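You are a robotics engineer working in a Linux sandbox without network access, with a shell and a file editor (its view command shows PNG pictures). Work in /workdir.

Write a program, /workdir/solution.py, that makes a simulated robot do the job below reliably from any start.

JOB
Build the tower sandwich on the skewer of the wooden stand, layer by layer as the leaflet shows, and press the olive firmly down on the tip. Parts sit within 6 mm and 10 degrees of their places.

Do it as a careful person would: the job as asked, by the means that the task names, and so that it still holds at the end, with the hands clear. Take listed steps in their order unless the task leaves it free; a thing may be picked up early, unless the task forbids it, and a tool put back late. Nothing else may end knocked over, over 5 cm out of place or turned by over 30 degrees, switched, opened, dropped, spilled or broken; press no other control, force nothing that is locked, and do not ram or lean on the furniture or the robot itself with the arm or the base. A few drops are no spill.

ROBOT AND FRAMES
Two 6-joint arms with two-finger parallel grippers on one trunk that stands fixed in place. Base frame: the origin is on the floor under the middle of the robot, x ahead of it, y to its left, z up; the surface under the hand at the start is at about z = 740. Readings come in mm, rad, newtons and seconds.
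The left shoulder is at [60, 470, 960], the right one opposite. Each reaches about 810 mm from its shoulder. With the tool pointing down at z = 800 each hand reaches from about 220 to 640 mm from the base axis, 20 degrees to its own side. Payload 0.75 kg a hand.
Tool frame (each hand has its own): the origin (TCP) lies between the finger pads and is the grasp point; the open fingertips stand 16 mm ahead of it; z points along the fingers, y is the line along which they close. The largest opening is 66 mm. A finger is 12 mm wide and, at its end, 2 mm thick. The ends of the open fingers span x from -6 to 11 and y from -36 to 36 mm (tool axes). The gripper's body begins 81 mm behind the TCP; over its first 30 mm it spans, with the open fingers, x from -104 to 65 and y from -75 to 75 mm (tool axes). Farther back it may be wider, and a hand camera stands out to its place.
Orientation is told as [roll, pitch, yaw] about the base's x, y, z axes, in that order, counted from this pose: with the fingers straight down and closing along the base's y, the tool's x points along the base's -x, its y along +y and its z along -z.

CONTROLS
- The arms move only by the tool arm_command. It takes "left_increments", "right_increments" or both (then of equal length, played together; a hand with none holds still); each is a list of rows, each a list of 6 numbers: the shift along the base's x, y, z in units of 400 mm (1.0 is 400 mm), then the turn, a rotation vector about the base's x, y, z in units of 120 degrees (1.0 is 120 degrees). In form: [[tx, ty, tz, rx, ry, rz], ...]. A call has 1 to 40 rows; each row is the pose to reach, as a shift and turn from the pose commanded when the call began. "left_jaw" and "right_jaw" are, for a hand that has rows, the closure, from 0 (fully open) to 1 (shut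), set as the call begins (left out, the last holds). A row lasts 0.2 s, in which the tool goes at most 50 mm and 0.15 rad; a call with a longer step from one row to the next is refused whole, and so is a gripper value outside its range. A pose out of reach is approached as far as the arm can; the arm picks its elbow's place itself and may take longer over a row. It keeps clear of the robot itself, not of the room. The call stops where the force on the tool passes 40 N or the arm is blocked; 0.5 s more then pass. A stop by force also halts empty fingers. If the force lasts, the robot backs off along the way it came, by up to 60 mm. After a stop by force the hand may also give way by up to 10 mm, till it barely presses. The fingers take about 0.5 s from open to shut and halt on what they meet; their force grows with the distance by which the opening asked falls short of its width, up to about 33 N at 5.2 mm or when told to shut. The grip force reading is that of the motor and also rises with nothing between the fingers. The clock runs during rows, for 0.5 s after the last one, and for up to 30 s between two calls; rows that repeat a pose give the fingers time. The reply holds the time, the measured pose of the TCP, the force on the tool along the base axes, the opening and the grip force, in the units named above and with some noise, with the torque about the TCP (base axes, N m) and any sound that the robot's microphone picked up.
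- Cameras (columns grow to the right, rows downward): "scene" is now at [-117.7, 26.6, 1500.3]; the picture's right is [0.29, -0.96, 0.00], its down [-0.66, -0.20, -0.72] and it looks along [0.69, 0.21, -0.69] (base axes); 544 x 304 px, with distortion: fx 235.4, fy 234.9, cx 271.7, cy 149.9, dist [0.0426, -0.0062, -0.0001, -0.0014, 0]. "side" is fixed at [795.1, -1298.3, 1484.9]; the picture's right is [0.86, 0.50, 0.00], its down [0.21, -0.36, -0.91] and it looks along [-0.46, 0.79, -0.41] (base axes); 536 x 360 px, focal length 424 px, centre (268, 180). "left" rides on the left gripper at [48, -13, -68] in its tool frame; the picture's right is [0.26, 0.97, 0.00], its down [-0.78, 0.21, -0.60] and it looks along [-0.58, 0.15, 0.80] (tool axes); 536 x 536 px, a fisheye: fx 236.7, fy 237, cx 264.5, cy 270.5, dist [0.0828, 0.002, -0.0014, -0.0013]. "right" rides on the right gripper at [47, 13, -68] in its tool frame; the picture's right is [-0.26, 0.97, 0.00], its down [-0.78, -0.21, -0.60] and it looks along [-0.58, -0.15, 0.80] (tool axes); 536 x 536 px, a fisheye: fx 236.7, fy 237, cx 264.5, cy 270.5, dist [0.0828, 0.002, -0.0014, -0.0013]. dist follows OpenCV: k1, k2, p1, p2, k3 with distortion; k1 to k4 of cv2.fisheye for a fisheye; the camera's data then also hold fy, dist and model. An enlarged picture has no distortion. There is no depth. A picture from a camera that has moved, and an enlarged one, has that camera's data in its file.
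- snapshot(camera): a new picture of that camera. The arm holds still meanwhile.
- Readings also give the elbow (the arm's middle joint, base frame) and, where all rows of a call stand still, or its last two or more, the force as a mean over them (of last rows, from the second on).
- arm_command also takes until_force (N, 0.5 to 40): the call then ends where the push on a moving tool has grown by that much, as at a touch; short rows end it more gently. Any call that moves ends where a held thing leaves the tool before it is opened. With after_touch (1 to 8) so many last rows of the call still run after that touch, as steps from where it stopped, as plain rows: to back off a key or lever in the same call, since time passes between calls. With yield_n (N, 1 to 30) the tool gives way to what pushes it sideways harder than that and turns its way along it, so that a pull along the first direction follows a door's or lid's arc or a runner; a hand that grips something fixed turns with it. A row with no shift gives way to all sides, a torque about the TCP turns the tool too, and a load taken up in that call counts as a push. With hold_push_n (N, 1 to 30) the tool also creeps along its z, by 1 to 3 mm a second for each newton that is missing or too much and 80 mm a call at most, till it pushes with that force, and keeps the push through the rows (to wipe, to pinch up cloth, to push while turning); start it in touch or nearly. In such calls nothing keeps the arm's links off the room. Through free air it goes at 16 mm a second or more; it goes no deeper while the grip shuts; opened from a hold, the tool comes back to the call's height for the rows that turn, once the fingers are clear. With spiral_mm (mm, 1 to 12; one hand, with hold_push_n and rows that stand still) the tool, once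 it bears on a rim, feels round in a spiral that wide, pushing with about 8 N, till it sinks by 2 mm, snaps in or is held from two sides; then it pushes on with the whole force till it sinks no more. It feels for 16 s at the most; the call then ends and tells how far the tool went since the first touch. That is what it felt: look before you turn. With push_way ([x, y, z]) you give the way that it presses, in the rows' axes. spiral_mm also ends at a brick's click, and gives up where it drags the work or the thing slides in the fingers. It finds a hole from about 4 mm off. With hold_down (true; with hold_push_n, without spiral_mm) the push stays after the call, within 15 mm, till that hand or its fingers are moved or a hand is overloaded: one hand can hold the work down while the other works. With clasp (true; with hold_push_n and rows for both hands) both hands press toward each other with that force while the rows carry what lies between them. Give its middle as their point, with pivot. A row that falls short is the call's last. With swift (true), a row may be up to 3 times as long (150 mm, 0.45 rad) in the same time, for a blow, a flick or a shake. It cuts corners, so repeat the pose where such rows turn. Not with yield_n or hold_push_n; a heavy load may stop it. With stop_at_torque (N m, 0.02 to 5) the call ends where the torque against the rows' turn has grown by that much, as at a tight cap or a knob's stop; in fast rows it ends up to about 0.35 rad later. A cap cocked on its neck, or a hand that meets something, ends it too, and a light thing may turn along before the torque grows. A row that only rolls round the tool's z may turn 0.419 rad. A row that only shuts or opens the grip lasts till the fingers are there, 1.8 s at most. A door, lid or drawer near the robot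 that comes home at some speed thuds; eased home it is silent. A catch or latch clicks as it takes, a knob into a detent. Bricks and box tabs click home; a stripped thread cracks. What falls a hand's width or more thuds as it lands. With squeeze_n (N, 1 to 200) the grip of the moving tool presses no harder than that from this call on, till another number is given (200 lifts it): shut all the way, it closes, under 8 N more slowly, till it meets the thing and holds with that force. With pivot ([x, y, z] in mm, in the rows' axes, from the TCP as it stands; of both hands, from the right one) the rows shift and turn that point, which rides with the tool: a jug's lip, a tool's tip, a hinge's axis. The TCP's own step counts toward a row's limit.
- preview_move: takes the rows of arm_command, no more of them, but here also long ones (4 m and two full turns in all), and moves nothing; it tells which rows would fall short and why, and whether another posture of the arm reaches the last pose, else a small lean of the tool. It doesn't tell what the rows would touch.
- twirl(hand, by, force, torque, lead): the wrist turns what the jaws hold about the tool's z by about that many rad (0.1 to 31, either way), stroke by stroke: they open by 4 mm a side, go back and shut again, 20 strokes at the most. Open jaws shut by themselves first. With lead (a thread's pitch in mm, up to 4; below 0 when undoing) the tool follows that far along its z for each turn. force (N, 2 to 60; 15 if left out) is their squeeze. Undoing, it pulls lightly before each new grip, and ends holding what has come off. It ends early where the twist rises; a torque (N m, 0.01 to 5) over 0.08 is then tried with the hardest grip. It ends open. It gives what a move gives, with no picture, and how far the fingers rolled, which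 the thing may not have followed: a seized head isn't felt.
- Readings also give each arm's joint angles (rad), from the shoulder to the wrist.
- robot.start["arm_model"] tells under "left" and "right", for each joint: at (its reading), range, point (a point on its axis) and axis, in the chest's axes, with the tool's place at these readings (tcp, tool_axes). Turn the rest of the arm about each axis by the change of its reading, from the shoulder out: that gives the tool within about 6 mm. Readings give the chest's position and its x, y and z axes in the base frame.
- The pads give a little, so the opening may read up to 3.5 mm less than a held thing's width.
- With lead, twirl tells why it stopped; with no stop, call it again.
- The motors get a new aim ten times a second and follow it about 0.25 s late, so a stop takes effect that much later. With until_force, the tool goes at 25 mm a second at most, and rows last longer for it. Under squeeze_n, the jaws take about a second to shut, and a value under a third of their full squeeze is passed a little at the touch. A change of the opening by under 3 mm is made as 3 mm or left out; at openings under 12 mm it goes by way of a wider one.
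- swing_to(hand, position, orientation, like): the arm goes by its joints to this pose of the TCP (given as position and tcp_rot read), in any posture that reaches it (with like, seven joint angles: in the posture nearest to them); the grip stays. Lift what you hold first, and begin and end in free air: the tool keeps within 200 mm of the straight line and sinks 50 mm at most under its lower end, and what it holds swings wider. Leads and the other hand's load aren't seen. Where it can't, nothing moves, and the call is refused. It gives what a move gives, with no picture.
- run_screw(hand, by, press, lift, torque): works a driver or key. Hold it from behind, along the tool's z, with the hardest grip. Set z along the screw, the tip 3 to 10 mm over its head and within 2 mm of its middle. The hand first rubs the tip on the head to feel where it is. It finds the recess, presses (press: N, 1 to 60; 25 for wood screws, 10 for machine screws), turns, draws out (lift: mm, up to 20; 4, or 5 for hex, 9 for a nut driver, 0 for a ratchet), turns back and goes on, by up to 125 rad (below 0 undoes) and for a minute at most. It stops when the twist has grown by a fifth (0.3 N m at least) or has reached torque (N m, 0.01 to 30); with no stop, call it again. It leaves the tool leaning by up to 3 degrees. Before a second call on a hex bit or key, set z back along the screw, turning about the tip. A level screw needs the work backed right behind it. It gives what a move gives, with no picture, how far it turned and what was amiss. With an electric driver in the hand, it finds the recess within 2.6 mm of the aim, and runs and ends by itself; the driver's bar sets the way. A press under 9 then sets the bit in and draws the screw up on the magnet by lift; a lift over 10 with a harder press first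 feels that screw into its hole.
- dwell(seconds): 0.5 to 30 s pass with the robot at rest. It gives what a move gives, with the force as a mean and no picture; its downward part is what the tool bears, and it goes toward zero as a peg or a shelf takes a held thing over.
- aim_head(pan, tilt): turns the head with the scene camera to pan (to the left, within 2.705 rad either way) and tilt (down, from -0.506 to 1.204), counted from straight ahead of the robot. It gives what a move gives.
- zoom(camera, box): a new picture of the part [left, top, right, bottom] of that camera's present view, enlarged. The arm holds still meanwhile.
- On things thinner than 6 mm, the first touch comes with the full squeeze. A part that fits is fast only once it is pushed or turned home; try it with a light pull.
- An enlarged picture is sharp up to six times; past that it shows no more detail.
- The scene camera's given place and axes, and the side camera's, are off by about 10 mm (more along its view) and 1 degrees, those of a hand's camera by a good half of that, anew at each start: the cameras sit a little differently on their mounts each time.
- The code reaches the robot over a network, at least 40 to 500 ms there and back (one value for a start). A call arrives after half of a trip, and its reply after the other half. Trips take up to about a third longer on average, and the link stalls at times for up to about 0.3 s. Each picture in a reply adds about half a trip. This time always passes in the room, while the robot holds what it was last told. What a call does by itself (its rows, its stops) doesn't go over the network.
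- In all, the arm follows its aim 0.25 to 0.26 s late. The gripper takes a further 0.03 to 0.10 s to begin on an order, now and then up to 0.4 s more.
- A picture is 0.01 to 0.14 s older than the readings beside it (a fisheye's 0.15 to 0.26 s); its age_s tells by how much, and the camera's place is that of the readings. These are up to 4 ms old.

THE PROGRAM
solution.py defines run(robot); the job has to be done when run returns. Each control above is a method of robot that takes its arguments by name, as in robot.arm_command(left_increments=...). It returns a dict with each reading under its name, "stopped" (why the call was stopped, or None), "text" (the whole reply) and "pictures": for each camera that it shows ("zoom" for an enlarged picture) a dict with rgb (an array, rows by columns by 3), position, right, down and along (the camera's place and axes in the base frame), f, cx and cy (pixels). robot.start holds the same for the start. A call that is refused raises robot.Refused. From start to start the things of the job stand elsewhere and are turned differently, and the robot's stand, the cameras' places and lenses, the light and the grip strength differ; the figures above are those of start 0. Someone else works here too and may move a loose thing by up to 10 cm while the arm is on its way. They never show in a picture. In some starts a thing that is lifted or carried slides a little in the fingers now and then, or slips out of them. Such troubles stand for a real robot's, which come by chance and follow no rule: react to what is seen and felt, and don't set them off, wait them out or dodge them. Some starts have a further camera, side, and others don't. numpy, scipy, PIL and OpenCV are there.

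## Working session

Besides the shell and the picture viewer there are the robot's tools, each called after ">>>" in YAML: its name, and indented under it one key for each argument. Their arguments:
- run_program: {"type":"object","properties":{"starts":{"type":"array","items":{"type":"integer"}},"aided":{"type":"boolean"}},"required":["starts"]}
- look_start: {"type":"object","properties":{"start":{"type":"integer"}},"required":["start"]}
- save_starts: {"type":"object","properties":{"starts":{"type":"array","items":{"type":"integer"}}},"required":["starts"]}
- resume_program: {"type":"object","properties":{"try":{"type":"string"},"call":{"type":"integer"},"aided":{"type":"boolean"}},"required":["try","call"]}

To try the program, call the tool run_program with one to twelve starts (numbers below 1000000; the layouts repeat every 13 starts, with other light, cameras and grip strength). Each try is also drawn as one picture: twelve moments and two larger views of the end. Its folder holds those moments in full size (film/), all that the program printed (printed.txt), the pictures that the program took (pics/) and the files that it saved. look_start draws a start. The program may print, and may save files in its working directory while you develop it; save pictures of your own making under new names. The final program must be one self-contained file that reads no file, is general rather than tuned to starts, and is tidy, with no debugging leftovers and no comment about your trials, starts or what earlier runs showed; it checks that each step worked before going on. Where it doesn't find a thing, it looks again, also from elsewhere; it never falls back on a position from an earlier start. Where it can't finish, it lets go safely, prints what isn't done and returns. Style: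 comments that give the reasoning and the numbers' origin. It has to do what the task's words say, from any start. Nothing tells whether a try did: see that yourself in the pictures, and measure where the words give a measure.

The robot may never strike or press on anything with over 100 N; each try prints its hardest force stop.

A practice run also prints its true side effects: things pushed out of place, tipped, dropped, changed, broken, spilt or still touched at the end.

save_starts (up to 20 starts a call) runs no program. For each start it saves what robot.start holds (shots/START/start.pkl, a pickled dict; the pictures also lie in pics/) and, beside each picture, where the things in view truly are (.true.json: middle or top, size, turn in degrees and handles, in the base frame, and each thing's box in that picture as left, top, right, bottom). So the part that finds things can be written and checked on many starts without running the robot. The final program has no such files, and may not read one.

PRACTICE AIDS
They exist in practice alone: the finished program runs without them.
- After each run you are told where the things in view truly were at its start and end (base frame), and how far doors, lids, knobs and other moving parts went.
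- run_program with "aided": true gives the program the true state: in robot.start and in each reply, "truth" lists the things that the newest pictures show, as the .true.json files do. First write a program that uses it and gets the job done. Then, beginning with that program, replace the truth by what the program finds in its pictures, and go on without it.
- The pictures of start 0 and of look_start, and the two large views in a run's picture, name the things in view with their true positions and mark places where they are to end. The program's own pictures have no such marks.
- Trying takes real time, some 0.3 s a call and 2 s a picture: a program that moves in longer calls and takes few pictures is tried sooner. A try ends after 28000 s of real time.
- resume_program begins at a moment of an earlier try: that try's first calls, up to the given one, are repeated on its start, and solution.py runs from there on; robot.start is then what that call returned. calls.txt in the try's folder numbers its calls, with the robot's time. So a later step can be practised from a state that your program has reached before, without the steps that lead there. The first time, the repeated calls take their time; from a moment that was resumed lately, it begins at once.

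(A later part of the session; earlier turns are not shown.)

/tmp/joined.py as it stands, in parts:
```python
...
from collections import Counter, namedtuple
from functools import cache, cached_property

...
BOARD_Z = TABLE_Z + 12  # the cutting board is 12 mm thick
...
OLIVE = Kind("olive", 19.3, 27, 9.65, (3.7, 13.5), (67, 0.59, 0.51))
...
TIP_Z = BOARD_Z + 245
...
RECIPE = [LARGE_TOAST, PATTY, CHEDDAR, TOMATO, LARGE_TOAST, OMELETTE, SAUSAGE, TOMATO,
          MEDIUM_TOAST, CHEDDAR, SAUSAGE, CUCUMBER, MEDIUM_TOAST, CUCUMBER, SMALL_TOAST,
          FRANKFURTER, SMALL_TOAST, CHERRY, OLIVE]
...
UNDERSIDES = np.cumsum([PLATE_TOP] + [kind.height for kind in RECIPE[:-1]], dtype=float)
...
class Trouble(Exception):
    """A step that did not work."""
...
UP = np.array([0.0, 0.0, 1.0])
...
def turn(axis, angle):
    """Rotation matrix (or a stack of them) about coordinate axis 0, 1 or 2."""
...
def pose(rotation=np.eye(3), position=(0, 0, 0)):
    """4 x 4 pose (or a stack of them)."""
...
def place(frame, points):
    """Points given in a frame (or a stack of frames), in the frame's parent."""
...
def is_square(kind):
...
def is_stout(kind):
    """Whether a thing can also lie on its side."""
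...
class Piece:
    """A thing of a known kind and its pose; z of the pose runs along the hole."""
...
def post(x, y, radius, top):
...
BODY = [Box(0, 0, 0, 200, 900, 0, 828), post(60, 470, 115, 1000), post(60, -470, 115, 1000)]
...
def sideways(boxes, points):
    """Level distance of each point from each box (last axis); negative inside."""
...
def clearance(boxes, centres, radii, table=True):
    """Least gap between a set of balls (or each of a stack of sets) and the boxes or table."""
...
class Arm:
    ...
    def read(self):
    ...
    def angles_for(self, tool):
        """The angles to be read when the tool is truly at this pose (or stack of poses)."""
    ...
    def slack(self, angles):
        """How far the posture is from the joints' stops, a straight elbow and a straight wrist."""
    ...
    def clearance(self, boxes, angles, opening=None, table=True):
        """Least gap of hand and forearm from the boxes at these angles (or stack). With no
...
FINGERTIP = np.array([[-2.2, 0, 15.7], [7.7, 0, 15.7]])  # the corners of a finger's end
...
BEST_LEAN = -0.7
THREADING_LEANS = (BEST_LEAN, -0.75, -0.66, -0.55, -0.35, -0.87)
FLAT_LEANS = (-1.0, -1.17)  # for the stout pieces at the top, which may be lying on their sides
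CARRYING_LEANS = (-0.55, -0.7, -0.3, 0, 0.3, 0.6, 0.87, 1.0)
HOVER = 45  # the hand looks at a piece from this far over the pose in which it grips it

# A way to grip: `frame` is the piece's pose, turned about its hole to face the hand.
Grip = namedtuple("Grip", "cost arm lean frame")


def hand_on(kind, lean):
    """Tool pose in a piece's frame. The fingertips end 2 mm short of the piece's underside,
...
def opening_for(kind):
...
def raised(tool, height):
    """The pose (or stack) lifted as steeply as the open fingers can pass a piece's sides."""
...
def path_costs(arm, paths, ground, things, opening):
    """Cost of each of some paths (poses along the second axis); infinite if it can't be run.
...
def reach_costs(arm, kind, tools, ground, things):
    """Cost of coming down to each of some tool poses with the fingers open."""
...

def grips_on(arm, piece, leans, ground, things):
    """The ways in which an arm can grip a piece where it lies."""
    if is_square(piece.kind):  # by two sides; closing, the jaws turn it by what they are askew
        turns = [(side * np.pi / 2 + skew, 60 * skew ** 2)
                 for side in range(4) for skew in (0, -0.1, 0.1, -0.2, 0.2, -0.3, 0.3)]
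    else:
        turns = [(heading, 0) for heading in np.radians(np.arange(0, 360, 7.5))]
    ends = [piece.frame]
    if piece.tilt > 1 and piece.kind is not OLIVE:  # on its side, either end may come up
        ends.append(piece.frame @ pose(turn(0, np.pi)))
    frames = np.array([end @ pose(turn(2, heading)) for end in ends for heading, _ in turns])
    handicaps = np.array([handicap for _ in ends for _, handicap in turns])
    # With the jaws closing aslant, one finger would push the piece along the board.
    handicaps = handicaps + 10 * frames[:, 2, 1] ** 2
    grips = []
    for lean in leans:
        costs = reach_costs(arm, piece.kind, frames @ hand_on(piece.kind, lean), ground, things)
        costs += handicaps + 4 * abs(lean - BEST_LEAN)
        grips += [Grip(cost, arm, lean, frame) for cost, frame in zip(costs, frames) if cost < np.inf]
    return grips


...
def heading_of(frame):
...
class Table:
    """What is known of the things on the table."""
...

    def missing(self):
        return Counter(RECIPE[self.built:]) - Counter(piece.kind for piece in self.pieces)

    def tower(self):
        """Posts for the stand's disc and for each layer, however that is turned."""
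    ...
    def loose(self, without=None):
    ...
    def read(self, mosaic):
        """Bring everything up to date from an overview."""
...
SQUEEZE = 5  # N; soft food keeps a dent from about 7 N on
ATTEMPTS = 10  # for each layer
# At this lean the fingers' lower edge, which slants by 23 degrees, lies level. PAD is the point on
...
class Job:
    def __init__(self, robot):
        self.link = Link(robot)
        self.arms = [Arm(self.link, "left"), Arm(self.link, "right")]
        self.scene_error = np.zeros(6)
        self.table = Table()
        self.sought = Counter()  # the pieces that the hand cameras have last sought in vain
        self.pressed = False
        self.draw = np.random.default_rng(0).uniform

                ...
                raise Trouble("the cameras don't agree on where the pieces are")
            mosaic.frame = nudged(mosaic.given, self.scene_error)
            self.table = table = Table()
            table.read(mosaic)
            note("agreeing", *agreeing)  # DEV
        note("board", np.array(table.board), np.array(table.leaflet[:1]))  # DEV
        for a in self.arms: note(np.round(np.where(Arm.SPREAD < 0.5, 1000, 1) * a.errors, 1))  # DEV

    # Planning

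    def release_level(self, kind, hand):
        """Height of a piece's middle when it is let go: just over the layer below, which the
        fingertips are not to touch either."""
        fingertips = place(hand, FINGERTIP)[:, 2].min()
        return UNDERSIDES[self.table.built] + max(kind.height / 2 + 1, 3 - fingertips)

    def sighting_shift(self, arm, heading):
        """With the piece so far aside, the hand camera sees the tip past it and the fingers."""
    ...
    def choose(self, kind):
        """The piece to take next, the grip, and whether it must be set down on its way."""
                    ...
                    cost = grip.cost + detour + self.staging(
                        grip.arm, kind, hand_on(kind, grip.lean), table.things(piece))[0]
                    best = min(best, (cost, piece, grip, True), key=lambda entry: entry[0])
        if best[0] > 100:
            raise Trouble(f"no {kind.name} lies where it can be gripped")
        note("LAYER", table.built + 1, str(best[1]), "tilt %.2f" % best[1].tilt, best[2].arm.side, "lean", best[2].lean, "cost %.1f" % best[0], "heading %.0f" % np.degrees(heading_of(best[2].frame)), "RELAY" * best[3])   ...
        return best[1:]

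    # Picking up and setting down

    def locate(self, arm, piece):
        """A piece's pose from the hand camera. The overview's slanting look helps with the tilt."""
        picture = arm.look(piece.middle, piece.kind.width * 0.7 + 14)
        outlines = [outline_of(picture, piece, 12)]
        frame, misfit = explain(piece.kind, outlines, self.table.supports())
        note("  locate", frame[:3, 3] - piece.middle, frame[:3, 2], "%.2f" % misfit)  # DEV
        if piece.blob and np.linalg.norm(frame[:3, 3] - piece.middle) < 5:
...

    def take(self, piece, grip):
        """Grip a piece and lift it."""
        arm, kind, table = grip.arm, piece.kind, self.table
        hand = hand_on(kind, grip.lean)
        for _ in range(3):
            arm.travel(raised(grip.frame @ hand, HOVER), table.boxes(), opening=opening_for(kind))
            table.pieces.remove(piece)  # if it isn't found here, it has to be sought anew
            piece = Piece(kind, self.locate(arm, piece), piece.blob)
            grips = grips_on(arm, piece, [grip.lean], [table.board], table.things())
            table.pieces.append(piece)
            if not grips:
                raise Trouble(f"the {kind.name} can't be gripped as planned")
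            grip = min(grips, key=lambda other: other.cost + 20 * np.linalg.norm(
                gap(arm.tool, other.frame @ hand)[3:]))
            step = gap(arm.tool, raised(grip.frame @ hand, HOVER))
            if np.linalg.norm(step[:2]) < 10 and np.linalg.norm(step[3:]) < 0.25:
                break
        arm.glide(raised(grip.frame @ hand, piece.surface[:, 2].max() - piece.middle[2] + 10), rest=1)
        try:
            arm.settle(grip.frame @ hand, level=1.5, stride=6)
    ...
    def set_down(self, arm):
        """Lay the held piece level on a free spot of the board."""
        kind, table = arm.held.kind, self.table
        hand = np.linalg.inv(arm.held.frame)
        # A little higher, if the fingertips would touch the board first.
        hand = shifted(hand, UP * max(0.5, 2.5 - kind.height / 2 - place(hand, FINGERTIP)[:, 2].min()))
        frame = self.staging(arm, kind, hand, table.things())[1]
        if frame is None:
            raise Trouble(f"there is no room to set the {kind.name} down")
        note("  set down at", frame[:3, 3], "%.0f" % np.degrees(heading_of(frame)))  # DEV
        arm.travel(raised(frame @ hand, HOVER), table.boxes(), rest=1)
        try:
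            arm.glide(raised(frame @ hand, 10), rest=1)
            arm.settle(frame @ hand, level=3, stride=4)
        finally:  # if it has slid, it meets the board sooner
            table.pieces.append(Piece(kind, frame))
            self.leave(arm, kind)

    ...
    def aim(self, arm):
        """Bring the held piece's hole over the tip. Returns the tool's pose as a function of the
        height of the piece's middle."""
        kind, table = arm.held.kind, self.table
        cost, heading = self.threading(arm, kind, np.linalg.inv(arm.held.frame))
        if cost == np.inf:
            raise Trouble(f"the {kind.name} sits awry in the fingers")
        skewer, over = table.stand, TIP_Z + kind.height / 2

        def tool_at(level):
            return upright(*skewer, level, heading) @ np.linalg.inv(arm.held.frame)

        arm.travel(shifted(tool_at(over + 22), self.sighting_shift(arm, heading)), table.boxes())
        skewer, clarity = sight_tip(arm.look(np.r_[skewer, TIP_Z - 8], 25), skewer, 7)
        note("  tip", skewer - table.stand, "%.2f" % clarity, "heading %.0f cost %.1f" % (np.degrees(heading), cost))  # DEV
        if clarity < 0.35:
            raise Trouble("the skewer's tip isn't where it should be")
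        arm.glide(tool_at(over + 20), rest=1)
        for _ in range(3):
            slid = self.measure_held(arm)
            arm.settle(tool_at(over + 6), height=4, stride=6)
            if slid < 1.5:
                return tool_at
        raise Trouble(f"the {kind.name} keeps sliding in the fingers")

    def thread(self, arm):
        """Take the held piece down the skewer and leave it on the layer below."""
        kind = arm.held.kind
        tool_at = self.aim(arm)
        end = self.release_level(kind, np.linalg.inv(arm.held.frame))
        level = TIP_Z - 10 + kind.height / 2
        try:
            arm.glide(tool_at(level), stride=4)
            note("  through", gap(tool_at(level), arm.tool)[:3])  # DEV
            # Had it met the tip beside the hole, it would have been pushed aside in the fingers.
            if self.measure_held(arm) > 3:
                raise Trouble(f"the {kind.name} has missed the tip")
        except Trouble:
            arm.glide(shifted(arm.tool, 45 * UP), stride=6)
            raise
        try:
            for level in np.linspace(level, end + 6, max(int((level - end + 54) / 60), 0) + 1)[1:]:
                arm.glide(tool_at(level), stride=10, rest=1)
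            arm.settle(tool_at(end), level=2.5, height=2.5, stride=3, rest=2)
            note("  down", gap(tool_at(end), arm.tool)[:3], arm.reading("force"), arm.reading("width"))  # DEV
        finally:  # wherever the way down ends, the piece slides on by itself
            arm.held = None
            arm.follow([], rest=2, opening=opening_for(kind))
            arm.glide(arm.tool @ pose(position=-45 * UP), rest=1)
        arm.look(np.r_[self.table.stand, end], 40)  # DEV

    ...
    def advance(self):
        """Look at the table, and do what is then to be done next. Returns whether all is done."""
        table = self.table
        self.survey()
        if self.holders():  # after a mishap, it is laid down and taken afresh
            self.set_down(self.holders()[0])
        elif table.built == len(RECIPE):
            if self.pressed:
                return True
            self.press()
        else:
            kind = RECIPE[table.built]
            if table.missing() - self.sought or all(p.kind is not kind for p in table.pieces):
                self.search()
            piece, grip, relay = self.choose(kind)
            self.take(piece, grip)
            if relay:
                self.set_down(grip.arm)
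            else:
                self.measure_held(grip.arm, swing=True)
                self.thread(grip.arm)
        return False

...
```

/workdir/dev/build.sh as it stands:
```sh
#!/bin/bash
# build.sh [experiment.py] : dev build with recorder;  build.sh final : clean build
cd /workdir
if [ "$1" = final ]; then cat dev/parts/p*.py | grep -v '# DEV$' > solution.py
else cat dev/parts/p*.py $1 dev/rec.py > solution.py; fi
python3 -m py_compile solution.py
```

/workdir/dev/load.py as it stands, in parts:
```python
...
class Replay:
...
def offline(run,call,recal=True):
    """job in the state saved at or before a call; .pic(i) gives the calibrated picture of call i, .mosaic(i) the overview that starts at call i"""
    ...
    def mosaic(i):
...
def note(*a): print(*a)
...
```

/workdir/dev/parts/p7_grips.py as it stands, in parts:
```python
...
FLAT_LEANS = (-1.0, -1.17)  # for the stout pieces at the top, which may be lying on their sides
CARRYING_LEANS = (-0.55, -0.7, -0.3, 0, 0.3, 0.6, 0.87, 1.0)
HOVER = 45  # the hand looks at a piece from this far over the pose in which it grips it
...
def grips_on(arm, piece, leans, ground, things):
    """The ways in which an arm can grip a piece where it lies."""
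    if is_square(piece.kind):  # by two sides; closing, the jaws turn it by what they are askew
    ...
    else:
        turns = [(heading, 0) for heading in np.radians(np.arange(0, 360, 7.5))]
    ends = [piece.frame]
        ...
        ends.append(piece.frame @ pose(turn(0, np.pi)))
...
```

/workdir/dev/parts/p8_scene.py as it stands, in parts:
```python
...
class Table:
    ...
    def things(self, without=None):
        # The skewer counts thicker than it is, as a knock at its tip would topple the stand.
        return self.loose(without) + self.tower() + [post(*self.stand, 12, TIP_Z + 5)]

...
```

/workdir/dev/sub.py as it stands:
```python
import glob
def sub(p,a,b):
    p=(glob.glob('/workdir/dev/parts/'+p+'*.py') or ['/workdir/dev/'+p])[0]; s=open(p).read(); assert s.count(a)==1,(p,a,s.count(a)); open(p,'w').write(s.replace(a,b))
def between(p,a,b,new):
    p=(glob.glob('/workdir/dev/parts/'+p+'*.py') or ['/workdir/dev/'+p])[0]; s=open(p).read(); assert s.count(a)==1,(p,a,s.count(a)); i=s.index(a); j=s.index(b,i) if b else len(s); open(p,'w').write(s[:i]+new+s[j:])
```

```bash
cd /workdir && cat > dev/parts/p8b_plan.py <<'EOF'


# ---------------------------------------------------------------- planning

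# Setting a piece down and taking it again is worth a skew of 0.2 rad or a gap of only 2 mm.
DETOUR = 6


def cheapest(entries):
    return min(entries, key=lambda entry: entry.cost, default=NO_GRIP)


def sighting_shift(arm, heading):
    """With the piece so far aside, the hand camera sees the tip past it and the fingers."""
    return turn(2, heading) @ np.array([60, 45 * arm.sign, 0])


def carrying_grips(arms, piece, table):
    """For each arm and lean, the best grip with which a piece can be moved."""
    return (cheapest(grips_on(arm, piece, lean, table)) for lean in CARRYING_LEANS for arm in arms)


def hemmed_in(arms, table):
    """The pieces that the growing tower would make much harder to grip, or impossible."""
    for piece in table.pieces:
        later = table.grown(max(n for n, kind in enumerate(RECIPE) if kind is piece.kind))
        later.pieces = []
        if all(grip.cost > DETOUR for grip in carrying_grips(arms, piece, later)):
            now, then = (cheapest(carrying_grips(arms, piece, t)).cost for t in (table, later))
            if then > now + 3:
                yield piece


class Planner:
    """Plans the way of a piece onto the skewer, with the tower as it will be at that kind's turn."""

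    def __init__(self, arms, table, kind):
        self.arms, self.kind, self.now = arms, kind, table
        self.table = table.grown(RECIPE.index(kind, table.built))

    def release_level(self, hand):
        """Height of the piece's middle when it is let go: just over the layer below, which the
        fingertips are not to touch either."""
        fingertips = place(hand, FINGERTIP)[:, 2].min()
        return UNDERSIDES[self.table.built] + max(self.kind.height / 2 + 1, 3 - fingertips)

    def threading(self, arm, hand):
        """Cost and heading of the best way down the skewer, for a hand placed so on the piece."""
        table, kind = self.table, self.kind
        headings = np.radians(np.arange(-180, 180, 2.0))
        if is_square(kind):  # the leaflet shows the squares' sides in line
            askew = (headings - table.grain + np.pi / 4) % (np.pi / 2) - np.pi / 4
            headings, handicaps = headings[np.abs(askew) < 0.5], (askew[np.abs(askew) < 0.5] / 0.03) ** 2
        else:
            headings, handicaps = headings[::2], 0
        levels = np.linspace(TIP_Z + 22 + kind.height / 2, self.release_level(hand), 10)
        paths = pose(turn(2, headings[:, None] + 0 * levels), np.c_[[table.stand] * 10, levels]) @ hand
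        aside = pose(paths[:, 0, :3, :3], paths[:, 0, :3, 3] + sighting_shift(arm, headings))
        paths = np.concatenate([aside[:, None], paths, paths[:, -1:] @ pose(position=-45 * UP)], axis=1)
        costs = handicaps + path_costs(arm, paths, [table.board] + table.tower(),
                                       table.loose() + [post(*table.stand, 2.5, TIP_Z)], opening_for(kind))
        return costs.min(), headings[np.argmin(costs)]

    @cached_property
    def ways(self):
        """The arms and leans with which the piece can be threaded, and their costs."""
        costs = {(arm, lean): self.threading(arm, hand_on(self.kind, lean))[0]
                 for arm in self.arms for lean in THREADING_LEANS + FLAT_LEANS * is_stout(self.kind)}
        return {way: cost for way, cost in costs.items() if cost < np.inf}

    def staging(self, arm, hand, without=None):
        """Cost and pose of the best free spot on the board on which this hand can set the piece
        down level, and from which it can then be threaded."""
        kind, board, things = self.kind, self.table.board, self.table.things(without)
        ranked = sorted(self.ways, key=lambda way: -self.ways[way] - 4 * abs(way[1] - BEST_LEAN))
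        takers = dict(ranked)  # each arm with its best lean
        spots = np.stack(np.meshgrid(np.arange(-board.half_x, board.half_x, 25) + board.x,
                                     np.arange(-300, 500, 25), [BOARD_Z + kind.height / 2]), -1).reshape(-1, 3)
        room = np.minimum(sideways(things, spots).min(axis=1), -sideways([board], spots)[:, 0] + 10)
        room -= 0.7 * kind.width
        headings = np.arange(36) * np.pi / 18
        # A square can be taken again by any of its sides, a round piece anyhow.
        alike = 9 if is_square(kind) else 1
        best = (np.inf, None)
        near = np.linalg.norm(spots[:, :2] - [400, self.table.stand[1]], axis=1)
        for index in [i for i in np.argsort(near - 6 * np.minimum(room, 25)) if room[i] > 6][:60]:
            frames = pose(turn(2, headings), spots[index])
            costs = reach_costs(arm, kind, frames @ hand, [board], things)
            if costs.min() < best[0]:
                taking = np.min([reach_costs(taker, kind, frames @ hand_on(kind, lean), [board], things)
                                 for taker, lean in takers.items()] + [np.full(36, 100)], axis=0)
                costs += np.tile(taking.reshape(-1, alike).min(axis=0), 36 // alike)
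                costs += max(25 - room[index], 0) / 10
                if costs.min() < best[0]:
                    best = (costs.min(), frames[np.argmin(costs)])
            if best[0] < 0.5:
                break
        return best

    def direct(self, pieces):
        """The best grip with which one of these pieces can be taken straight to the skewer."""
        return cheapest(grip._replace(cost=grip.cost + cost) for (arm, lean), cost in self.ways.items()
                        for piece in pieces for grip in grips_on(arm, piece, lean, self.now))

    def relay(self, pieces, best=NO_GRIP):
        """The best grip with which one of them can be moved to a better spot, if it beats `best`."""
        grips = [grip for piece in pieces for grip in carrying_grips(self.arms, piece, self.now)]
        for grip in sorted(grips, key=lambda grip: grip.cost):
            if grip.cost + DETOUR < best.cost:
                cost = self.staging(grip.arm, hand_on(self.kind, grip.lean), grip.piece)[0]
                best = cheapest([best, grip._replace(cost=grip.cost + DETOUR + cost, relay=True)])
        return best
EOF
cat > /tmp/ed.py <<'EOF'
exec(open('/workdir/dev/sub.py').read())
sub('p0','from functools','from copy import copy\nfrom functools')
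sub('p7','''# A way to grip: `frame` is the piece's pose, turned about its hole to face the hand.
Grip = namedtuple("Grip", "cost arm lean frame")
''','''# A way to grip: `frame` is the piece's pose, turned about its hole to face the hand. On a relay
# the piece is only moved to a better spot. From a cost of 100 on, it can't be done.
Grip = namedtuple("Grip", "cost piece arm lean frame relay", defaults=[None] * 4 + [False])
NO_GRIP = Grip(100)
''')
sub('p7','def grips_on(arm, piece, leans, ground, things):','def grips_on(arm, piece, lean, table):')
between('p7','''    grips = []
    for lean in leans:''',None,'''    costs = handicaps + 4 * abs(lean - BEST_LEAN) + reach_costs(
        arm, piece.kind, frames @ hand_on(piece.kind, lean), [table.board], table.things(piece))
    return [Grip(cost, piece, arm, lean, frame) for cost, frame in zip(costs, frames) if cost < np.inf]
''')
sub('p8','''    def missing(self):''','''    def grown(self, built):
        """The table as it will be with so many layers."""
        later = copy(self)
        later.built = built
        return later

    def missing(self):''')
between('p9','''    # Planning
''','''    # Picking up and setting down''','''    def choose(self):
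        """How to take which piece next."""
        table, kind = self.table, RECIPE[self.table.built]

        def move(piece):
            self.moves[piece.kind] += 1
            return Planner(self.arms, table, piece.kind).relay([piece])

        def first_of(pieces):  # no kind is moved about more than twice
            grips = (move(piece) for piece in pieces if self.moves[piece.kind] < 2)
            return next((grip for grip in grips if grip.relay), NO_GRIP)

        grip = first_of(hemmed_in(self.arms, table))
        pieces = [piece for piece in table.pieces if piece.kind is kind]
        if grip is NO_GRIP:
            planner = Planner(self.arms, table, kind)
            grip = planner.relay(pieces, planner.direct(pieces))
        if grip.cost >= NO_GRIP.cost and pieces:  # its neighbours may be in the hand's way
            apart = {piece: np.linalg.norm(piece.middle - pieces[0].middle) for piece in table.pieces}
            grip = first_of(piece for piece in sorted(apart, key=apart.get) if 0 < apart[piece] < 100)
        if grip.cost >= NO_GRIP.cost:
            raise Trouble(f"no {kind.name} lies where it can be gripped")
        note("LAYER", table.built + 1, str(grip.piece), "tilt %.2f" % grip.piece.tilt, grip.arm.side, "lean", grip.lean, "cost %.1f" % grip.cost, "heading %.0f" % np.degrees(heading_of(grip.frame)), "RELAY" * grip.relay)  # DEV
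        return grip

''')
sub('p9','''        self.pressed = False
''','''        self.moves = Counter()  # how often each kind has been moved before its turn
        self.pressed = False
''')
sub('p9','''    def take(self, piece, grip):
        """Grip a piece and lift it."""
        arm, kind, table = grip.arm, piece.kind, self.table
''','''    def take(self, grip):
        """Grip a piece and lift it."""
        arm, piece, kind, table = grip.arm, grip.piece, grip.piece.kind, self.table
''')
sub('p9','''            grips = grips_on(arm, piece, [grip.lean], [table.board], table.things())
            table.pieces.append(piece)
''','''            table.pieces.append(piece)
            grips = grips_on(arm, piece, grip.lean, table)
''')
sub('p9','frame = self.staging(arm, kind, hand, table.things())[1]','frame = Planner(self.arms, table, kind).staging(arm, hand)[1]')
sub('p9','cost, heading = self.threading(arm, kind, np.linalg.inv(arm.held.frame))','cost, heading = Planner(self.arms, table, kind).threading(arm, np.linalg.inv(arm.held.frame))')
sub('p9','self.sighting_shift(arm, heading)','sighting_shift(arm, heading)')
sub('p9','end = self.release_level(kind, np.linalg.inv(arm.held.frame))','end = Planner(self.arms, self.table, kind).release_level(np.linalg.inv(arm.held.frame))')
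sub('p9','''            piece, grip, relay = self.choose(kind)
            self.take(piece, grip)
            if relay:''','''            grip = self.choose()
            self.take(grip)
            if grip.relay:''')
sub('p9','ATTEMPTS = 10','ATTEMPTS = 12')
EOF
python3 /tmp/ed.py && mv dev/parts/p8b_plan.py dev/parts/p8z_plan.py && sed -i "s|glob.glob('/workdir/dev/parts/'+p+'\*.py')|glob.glob('/workdir/dev/parts/'+p+'_*.py')|g" dev/sub.py && ls dev/parts && LC_ALL=C ls dev/parts | tail -3 && cat > dev/t21.py <<'EOF'
exec(open('/workdir/dev/load.py').read())
# dry run of the planner over a whole job
for run in sys.argv[1:]:
    job=offline(run,70); first=[i+1 for i,l in enumerate(job.rp.log) if l[0]=='snapshot' and l[1]['camera']=='scene'][0]
    T=job.table=Table(); T.read(job.mosaic(first)); t=time.time()
    while T.built<19:
        g=job.choose(); T.pieces.remove(g.piece)
        if g.relay:
            c,f=Planner(job.arms,T,g.piece.kind).staging(g.arm,hand_on(g.piece.kind,g.lean)); T.pieces.append(Piece(g.piece.kind,f)); print('     ->',f[:3,3],'%.1f'%c)
        else: T.built+=1
    print('%.1f s'%(time.time()-t))
EOF
python3 dev/t21.py 017_start130 017_start135 017_start140 | grep -v "grown\|table"
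```

```text
 threading {('left', -0.7): 0.0, ('left', -0.75): 0.0, ('left', -0.66): 0.0, ('left', -0.55): 0.0, ('left', -0.35): 0.2, ('left', -0.87): 0.0, ('left', -1.0): 0.0, ('left', -1.17): 0.0, ('right', -1.0): 0.6, ('right', -1.17): 0.0}Traceback (most recent call last):
  File "/tmp/ed.py", line 16, in <module>
    sub('p8','''    def missing(self):''','''    def grown(self, built):
    ~~~^^^^^^^^^^^^^^^^^^^^^^^^^^^^^^^^^^^^^^^^^^^^^^^^^^^^^^^^^^^^^^^^^
            """The table as it will be with so many layers."""
            ^^^^^^^^^^^^^^^^^^^^^^^^^^^^^^^^^^^^^^^^^^^^^^^^^^
    ...<3 lines>...
    
    
        def missing(self):''')
        ^^^^^^^^^^^^^^^^^^^^^^
  File "<string>", line 3, in sub
AssertionError: ('/workdir/dev/parts/p8b_plan.py', '    def missing(self):', 0)
Traceback (most recent call last):
  File "/workdir/dev/t21.py", line 6, in <module>
    t=time.time(); job.choose(kind); print('%.1f s'%(time.time()-t))
                   ~~~~~~~~~~^^^^^^
  File "/tmp/joined.py", line 1741, in choose
    for grip in grips_on(arm, piece, [lean], [table.board], table.things(piece))]
                ~~~~~~~~^^^^^^^^^^^^^^^^^^^^^^^^^^^^^^^^^^^^^^^^^^^^^^^^^^^^^^^^
TypeError: grips_on() takes 4 positional arguments but 5 were given
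```

```bash
cd /workdir && mv dev/parts/p9_job.py dev/parts/pa_job.py && mv dev/parts/p8b_plan.py dev/parts/p9_plan.py && python3 - <<'EOF'
s=open('/tmp/ed.py').read()
i=s.index("sub('p8','''    def missing")
s="exec(open('/workdir/dev/sub.py').read())\n"+s[i:].replace("('p9'","('pa'")
exec(s)
EOF
ls dev/parts; cat > dev/t21.py <<'EOF'
exec(open('/workdir/dev/load.py').read())
# dry run of the planner over a whole job
for run in sys.argv[1:]:
    job=offline(run,70); first=[i+1 for i,l in enumerate(job.rp.log) if l[0]=='snapshot' and l[1]['camera']=='scene'][0]
    T=job.table=Table(); T.read(job.mosaic(first)); t=time.time()
    while T.built<19:
        g=job.choose(); T.pieces.remove(g.piece)
        if g.relay:
            c,f=Planner(job.arms,T,g.piece.kind).staging(g.arm,hand_on(g.piece.kind,g.lean)); T.pieces.append(Piece(g.piece.kind,f)); print('     ->',f[:3,3],'%.1f'%c)
        else: T.built+=1
    print('%.1f s'%(time.time()-t))
EOF
python3 dev/t21.py 017_start130 017_start135 017_start140 | grep -v "grown\|table"
```

```text
p0_head.py
p1_geom.py
p2_picture.py
p3_shapes.py
p4_arm.py
p5_calib.py
p6_table.py
p7_grips.py
p8_scene.py
p9_plan.py
pa_job.py
LAYER 1 large toast at (671, 437, 757) tilt 0.35 left lean -0.75 cost 0.6 heading -153 
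LAYER 2 chicken patty at (640, 195, 759) tilt 0.00 left lean -0.75 cost 0.3 heading 125 
LAYER 3 cheddar at (345, -79, 756) tilt 0.00 left lean -0.66 cost 3.6 heading 60 
LAYER 4 tomato at (636, -291, 757) tilt 0.00 right lean -0.7 cost 6.0 heading 161 RELAY
     -> [393.7 -25.  756.5] 0.0
LAYER 4 tomato at (394, -25, 756) tilt 0.00 left lean -0.75 cost 0.2 heading 90 
LAYER 5 large toast at (624, 311, 758) tilt 0.00 left lean -0.7 cost 1.5 heading 88 
LAYER 6 omelette at (498, 241, 758) tilt 0.00 left lean -0.75 cost 0.3 heading 100 
LAYER 7 sausage at (449, -297, 757) tilt 0.00 right lean -0.7 cost 6.0 heading -57 RELAY
     -> [393.7 -25.  757. ] 0.0
LAYER 7 sausage at (394, -25, 757) tilt 0.00 left lean -0.75 cost 0.2 heading 90 
LAYER 8 tomato at (676, -194, 751) tilt 0.27 right lean -0.7 cost 7.5 heading -171 RELAY
     -> [393.7 -25.  756.5] 0.0
LAYER 8 tomato at (394, -25, 756) tilt 0.00 left lean -0.75 cost 0.2 heading 90 
LAYER 9 medium toast at (520, 478, 758) tilt 0.00 left lean -0.75 cost 0.3 heading 148 
LAYER 10 cheddar at (622, -118, 756) tilt 0.00 right lean -0.7 cost 6.3 heading -175 RELAY
     -> [393.7 -25.  756.5] 0.0
LAYER 10 cheddar at (394, -25, 756) tilt 0.00 left lean -0.75 cost 0.3 heading 90 
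LAYER 11 sausage at (507, -192, 757) tilt 0.00 right lean -0.7 cost 6.0 heading 155 RELAY
     -> [393.7 -25.  757. ] 0.0
LAYER 11 sausage at (394, -25, 757) tilt 0.00 left lean -0.75 cost 0.2 heading 90 
LAYER 12 cucumber at (383, -166, 756) tilt 0.00 left lean -0.75 cost 1.4 heading 127 
LAYER 13 medium toast at (364, 288, 758) tilt 0.00 left lean -0.7 cost 0.1 heading 33 
LAYER 14 cucumber at (385, -231, 756) tilt 0.00 right lean -0.7 cost 6.0 heading -100 RELAY
     -> [393.7 -25.  756.5] 0.0
LAYER 14 cucumber at (394, -25, 756) tilt 0.00 left lean -0.7 cost 0.0 heading 90 
LAYER 15 small toast at (591, 518, 758) tilt 0.00 left lean -0.7 cost 0.1 heading -129 
LAYER 16 frankfurter at (457, 313, 760) tilt 0.00 left lean -0.7 cost 0.0 heading -166 
LAYER 17 small toast at (360, 208, 758) tilt 0.00 left lean -0.7 cost 0.1 heading 28 
LAYER 18 cherry tomato at (399, 57, 763) tilt 0.00 left lean -0.7 cost 0.0 heading -174 Traceback (most recent call last):
  File "/workdir/dev/t21.py", line 7, in <module>
    g=job.choose(); T.pieces.remove(g.piece)
  File "/tmp/joined.py", line 1698, in choose
    raise Trouble(f"no {kind.name} lies where it can be gripped")
Trouble: no olive lies where it can be gripped
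```

```bash
cd /workdir && cat > dev/t27.py <<'EOF'
exec(open('/workdir/dev/load.py').read())
run,built,kind='017_start130',0,OLIVE
job=offline(run,70); first=[i+1 for i,l in enumerate(job.rp.log) if l[0]=='snapshot' and l[1]['camera']=='scene'][0]
T=job.table=Table(); T.read(job.mosaic(first)); T.built=built
piece=[p for p in T.pieces if p.kind is kind][0]; print(piece,piece.axis,T.stand,np.array(T.leaflet[0]))
print(job.arms[0].chain.low,job.arms[0].chain.high)
for arm in job.arms:
  for lean in (-0.87,-0.7,0.6,0.75,0.87,1.0,1.1):
    H=np.radians(np.arange(0,360,4)); tools=piece.frame@pose(turn(2,H))@hand_on(kind,lean)
    paths=np.stack([raised(tools,h) for h in (0,12,27,HOVER)],axis=1); A=arm.angles_for(paths); sl=arm.slack(A).min(1); ok=sl>-0.03
    if not ok.any(): print(arm.side,lean,'none'); continue
    op=opening_for(kind); f=lambda b:arm.clearance(b,A[ok],op,table=False).min(1).round()
    print(arm.side,lean,np.degrees(H[ok]).round(),'\n   slack',sl[ok],'\n   loose',f(T.loose(piece)),'\n   plate',f(T.tower()),'\n  skewer',f(T.things()[-1:]),'ground',arm.clearance([T.board]+BODY,A[ok],op).min().round(1))
    print(A[ok][0])
EOF
python3 dev/t27.py | grep -v "grown\|table"
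```

```text
olive at (617, 28, 765) [-0. -0.  1.] [509.86 104.83] [830.66  95.51  -0.13 110.   220.     0.   800.  ]
[-3.05  0.15 -0.16 -3.05 -1.83 -3.06] [3.05 3.19 2.91 3.05 2.2  3.05]
left -0.87 [112. 116. 120. 124. 128. 132. 136. 140. 148. 152. 156. 160. 164. 168. 172. 176.] 
   slack [-0.01  0.02  0.05  0.08  0.1   0.08  0.02 -0.02 -0.02  0.03  0.09  0.09  0.07  0.05  0.02 -0.02] 
   loose [18. 29. 39. 39. 41. 45. 50. 55. 60. 51. 43. 37. 32. 29. 29. 30.] 
   plate [-20. -20. -20. -20. -20. -20. -20. -20. -20. -20. -20. -20. -20. -20. -20. -20.] 
  skewer [ -1.   1.   4.   7.  -1. -10. -19. -28. -37. -30. -21. -11.  -3.   6.   4.   1.] ground -0.4
[[-0.5   0.17  0.55 -0.97  0.67 -1.81]
 [-0.5   0.2   0.57 -0.96  0.68 -1.83]
 [-0.5   0.23  0.58 -0.94  0.69 -1.85]
 [-0.5   0.27  0.59 -0.92  0.71 -1.88]]
left -0.7 [120. 124. 128. 132. 136. 152. 156. 160. 164. 168.] 
   slack [-0.01  0.02  0.04  0.06  0.07  0.03  0.05  0.04  0.01 -0.01] 
   loose [48. 52. 53. 56. 61. 58. 51. 45. 41. 39.] 
   plate [6. 6. 6. 6. 6. 6. 6. 6. 6. 6.] 
  skewer [  5.  -5. -14. -23. -32. -43. -34. -25. -15.  -6.] ground 6.2
[[-0.55  0.17  0.47 -0.56  0.7  -2.3 ]
 [-0.55  0.2   0.48 -0.55  0.71 -2.31]
 [-0.55  0.23  0.48 -0.54  0.74 -2.33]
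 [-0.55  0.26  0.48 -0.53  0.76 -2.35]]
left 0.6 [324.] 
   slack [-0.03] 
   loose [76.] 
   plate [27.] 
  skewer [-41.] ground 6.2
[[-0.65  0.15  0.37 -0.05  0.75  0.03]
 [-0.65  0.18  0.38 -0.05  0.77  0.03]
 [-0.65  0.2   0.38 -0.05  0.79  0.03]
 [-0.65  0.23  0.37 -0.05  0.83  0.03]]
left 0.75 [296. 300. 304. 308. 312. 316. 320. 324. 328. 332. 336. 340. 344. 348.] 
   slack [-0.03  0.01  0.03  0.05  0.07  0.08  0.08  0.09  0.08  0.08  0.07  0.05  0.03  0.  ] 
   loose [63. 67. 69. 71. 72. 72. 74. 76. 78. 79. 80. 81. 82. 84.] 
   plate [14. 14. 14. 14. 14. 14. 14. 14. 14. 14. 14. 14. 14. 14.] 
  skewer [ 15.   6.  -3. -13. -22. -31. -39. -46. -47. -41. -32. -23. -14.  -5.] ground 6.1
[[-0.54  0.15  0.44 -0.67  0.72  0.98]
 [-0.54  0.18  0.45 -0.66  0.73  0.97]
 [-0.54  0.21  0.46 -0.65  0.75  0.95]
 [-0.54  0.24  0.46 -0.63  0.78  0.93]]
left 0.87 [292. 296. 300. 304. 308. 312. 316. 320. 324. 328. 332. 336. 340. 344. 348. 352. 356.] 
   slack [-0.02  0.02  0.05  0.07  0.09  0.09  0.04 -0.   -0.02  0.    0.04  0.1   0.09  0.07  0.05  0.01 -0.03] 
   loose [58. 62. 61. 61. 61. 62. 64. 66. 69. 72. 75. 79. 81. 82. 83. 85. 85.] 
   plate [1. 1. 1. 1. 1. 1. 1. 1. 1. 1. 1. 1. 1. 1. 1. 1. 2.] 
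  skewer [  5.   8.  11.   5.  -4. -12. -20. -26. -30. -30. -27. -21. -13.  -5.   4.  12.   8.] ground 6.2
[[-0.51  0.17  0.52 -0.95  0.68  1.3 ]
 [-0.51  0.19  0.54 -0.94  0.69  1.28]
 [-0.51  0.22  0.55 -0.92  0.7   1.26]
 [-0.5   0.26  0.56 -0.9   0.72  1.23]]
left 1.0 [292. 296. 300. 304. 308. 312. 336. 340. 344. 348. 352. 356.] 
   slack [-0.    0.03  0.06  0.08  0.1   0.02  0.03  0.1   0.08  0.06  0.03 -0.01] 
   loose [50. 49. 49. 49. 50. 52. 75. 75. 71. 68. 67. 67.] 
   plate [-12. -12. -12. -12. -12. -12. -12. -12. -12. -12. -12.  -9.] 
  skewer [ -2.  -0.   3.   7.  -2. -11. -22. -13.  -4.   5.   3.   0.] ground 6.3
[[-0.49  0.18  0.64 -1.28  0.63  1.62]
 [-0.49  0.21  0.65 -1.26  0.63  1.6 ]
 [-0.49  0.24  0.67 -1.24  0.64  1.58]
 [-0.49  0.28  0.68 -1.21  0.65  1.54]]
left 1.1 [292. 296. 300. 304. 308. 312. 316. 332. 336. 340. 344. 348. 352. 356.] 
   slack [-0.01  0.02  0.05  0.08  0.09  0.07  0.01  0.01  0.07  0.09  0.07  0.05  0.02 -0.02] 
   loose [41. 40. 40. 41. 42. 44. 48. 66. 63. 56. 52. 48. 47. 47.] 
   plate [-23. -23. -23. -23. -23. -23. -23. -23. -23. -23. -23. -23. -17.  -9.] 
  skewer [ -6.  -5.  -3.   2.  -0.  -9. -19. -29. -20. -11.  -2.   3.  -2.  -5.] ground -2.6
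[[-0.47  0.17  0.69 -1.52  0.64  1.86]
 [-0.47  0.2   0.71 -1.51  0.64  1.84]
 [-0.47  0.24  0.73 -1.49  0.64  1.82]
 [-0.47  0.28  0.75 -1.46  0.64  1.78]]
right -0.87 none
right -0.7 none
right 0.6 none
right 0.75 none
right 0.87 none
right 1.0 none
right 1.1 none
```

```bash
cd /workdir && cat > /tmp/ed.py <<'EOF'
exec(open('/workdir/dev/sub.py').read())
sub('p7','CARRYING_LEANS = (-0.55, -0.7, -0.3, 0, 0.3, 0.6, 0.87, 1.0)','''# At the end of the arm's reach, only a narrow range of leans and headings will do.
CARRYING_LEANS = (-0.7, -0.55, -0.8, -0.3, 0, 0.3, 0.6, 0.7, 0.76, 0.82, 0.9, 1.0)''')
sub('p7','np.arange(0, 360, 7.5)','np.arange(0, 360, 4)')
sub('p8','post(*self.stand, 12, TIP_Z + 5)','post(*self.stand, 7, TIP_Z + 5)')
EOF
python3 /tmp/ed.py; python3 dev/t21.py 017_start130 017_start135 017_start140 016_start3 | grep -v "grown\|table" | grep -A1 "olive\|frank\| s$\|cost [7-9]\|cost [1-9][0-9]"
```

```text
LAYER 1 olive at (617, 28, 765) tilt 0.00 left lean 0.76 cost 13.7 heading -62 RELAY
     -> [393.7 125.  765.5] 0.0
--
LAYER 8 tomato at (676, -194, 751) tilt 0.27 right lean -0.8 cost 7.2 heading -170 RELAY
     -> [393.7 -25.  756.5] 0.0
--
LAYER 16 frankfurter at (457, 313, 760) tilt 0.00 left lean -0.7 cost 0.0 heading -165 
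LAYER 17 small toast at (360, 208, 758) tilt 0.00 left lean -0.7 cost 0.1 heading 28 
--
LAYER 19 olive at (394, 125, 766) tilt 0.00 left lean -0.7 cost 0.0 heading 80 
13.1 s
LAYER 1 large toast at (483, 569, 758) tilt 0.00 left lean -0.75 cost 0.5 heading 120 
--
LAYER 10 cheddar at (698, -204, 744) tilt 0.00 right lean -0.7 cost 7.4 heading -168 RELAY
     -> [398.45   0.   756.5 ] 0.0
--
LAYER 16 frankfurter at (285, -1, 752) tilt 1.57 left lean -1.0 cost 2.0 heading 91 
LAYER 17 small toast at (541, 493, 758) tilt 0.00 left lean -0.7 cost 0.3 heading 118 
--
LAYER 19 olive at (607, 107, 765) tilt 0.00 left lean -0.7 cost 0.1 heading 125 
23.1 s
LAYER 1 large toast at (540, 576, 758) tilt 0.00 left lean -0.75 cost 0.5 heading 160 
--
LAYER 8 tomato at (637, -86, 751) tilt 0.30 right lean -0.8 cost 8.4 heading -162 RELAY
     -> [355.94 100.   756.5 ] 0.2
--
LAYER 10 cheddar at (592, 19, 756) tilt 0.00 left lean -0.75 cost 7.7 heading 173 
LAYER 11 sausage at (641, -168, 751) tilt 0.32 right lean -0.7 cost 6.8 heading -170 RELAY
--
LAYER 16 frankfurter at (292, 62, 752) tilt 1.57 left lean -0.87 cost 0.8 heading 94 
LAYER 17 small toast at (301, 502, 755) tilt 0.49 left lean -0.7 cost 1.2 heading 50 
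--
LAYER 19 olive at (560, 175, 765) tilt 0.00 left lean -0.7 cost 1.7 heading 73 
27.2 s
LAYER 1 large toast at (504, 515, 758) tilt 0.00 left lean -0.75 cost 0.3 heading 115 
--
LAYER 16 frankfurter at (288, 287, 753) tilt 0.61 left lean -0.7 cost 0.0 heading -6 
LAYER 17 small toast at (334, 116, 758) tilt 0.00 left lean -0.7 cost 0.4 heading 102 
--
LAYER 19 olive at (579, 75, 765) tilt 0.00 left lean -0.7 cost 0.5 heading 102 
11.9 s
```

```bash
cd /workdir && dev/build.sh
```

```text
(no output)
```

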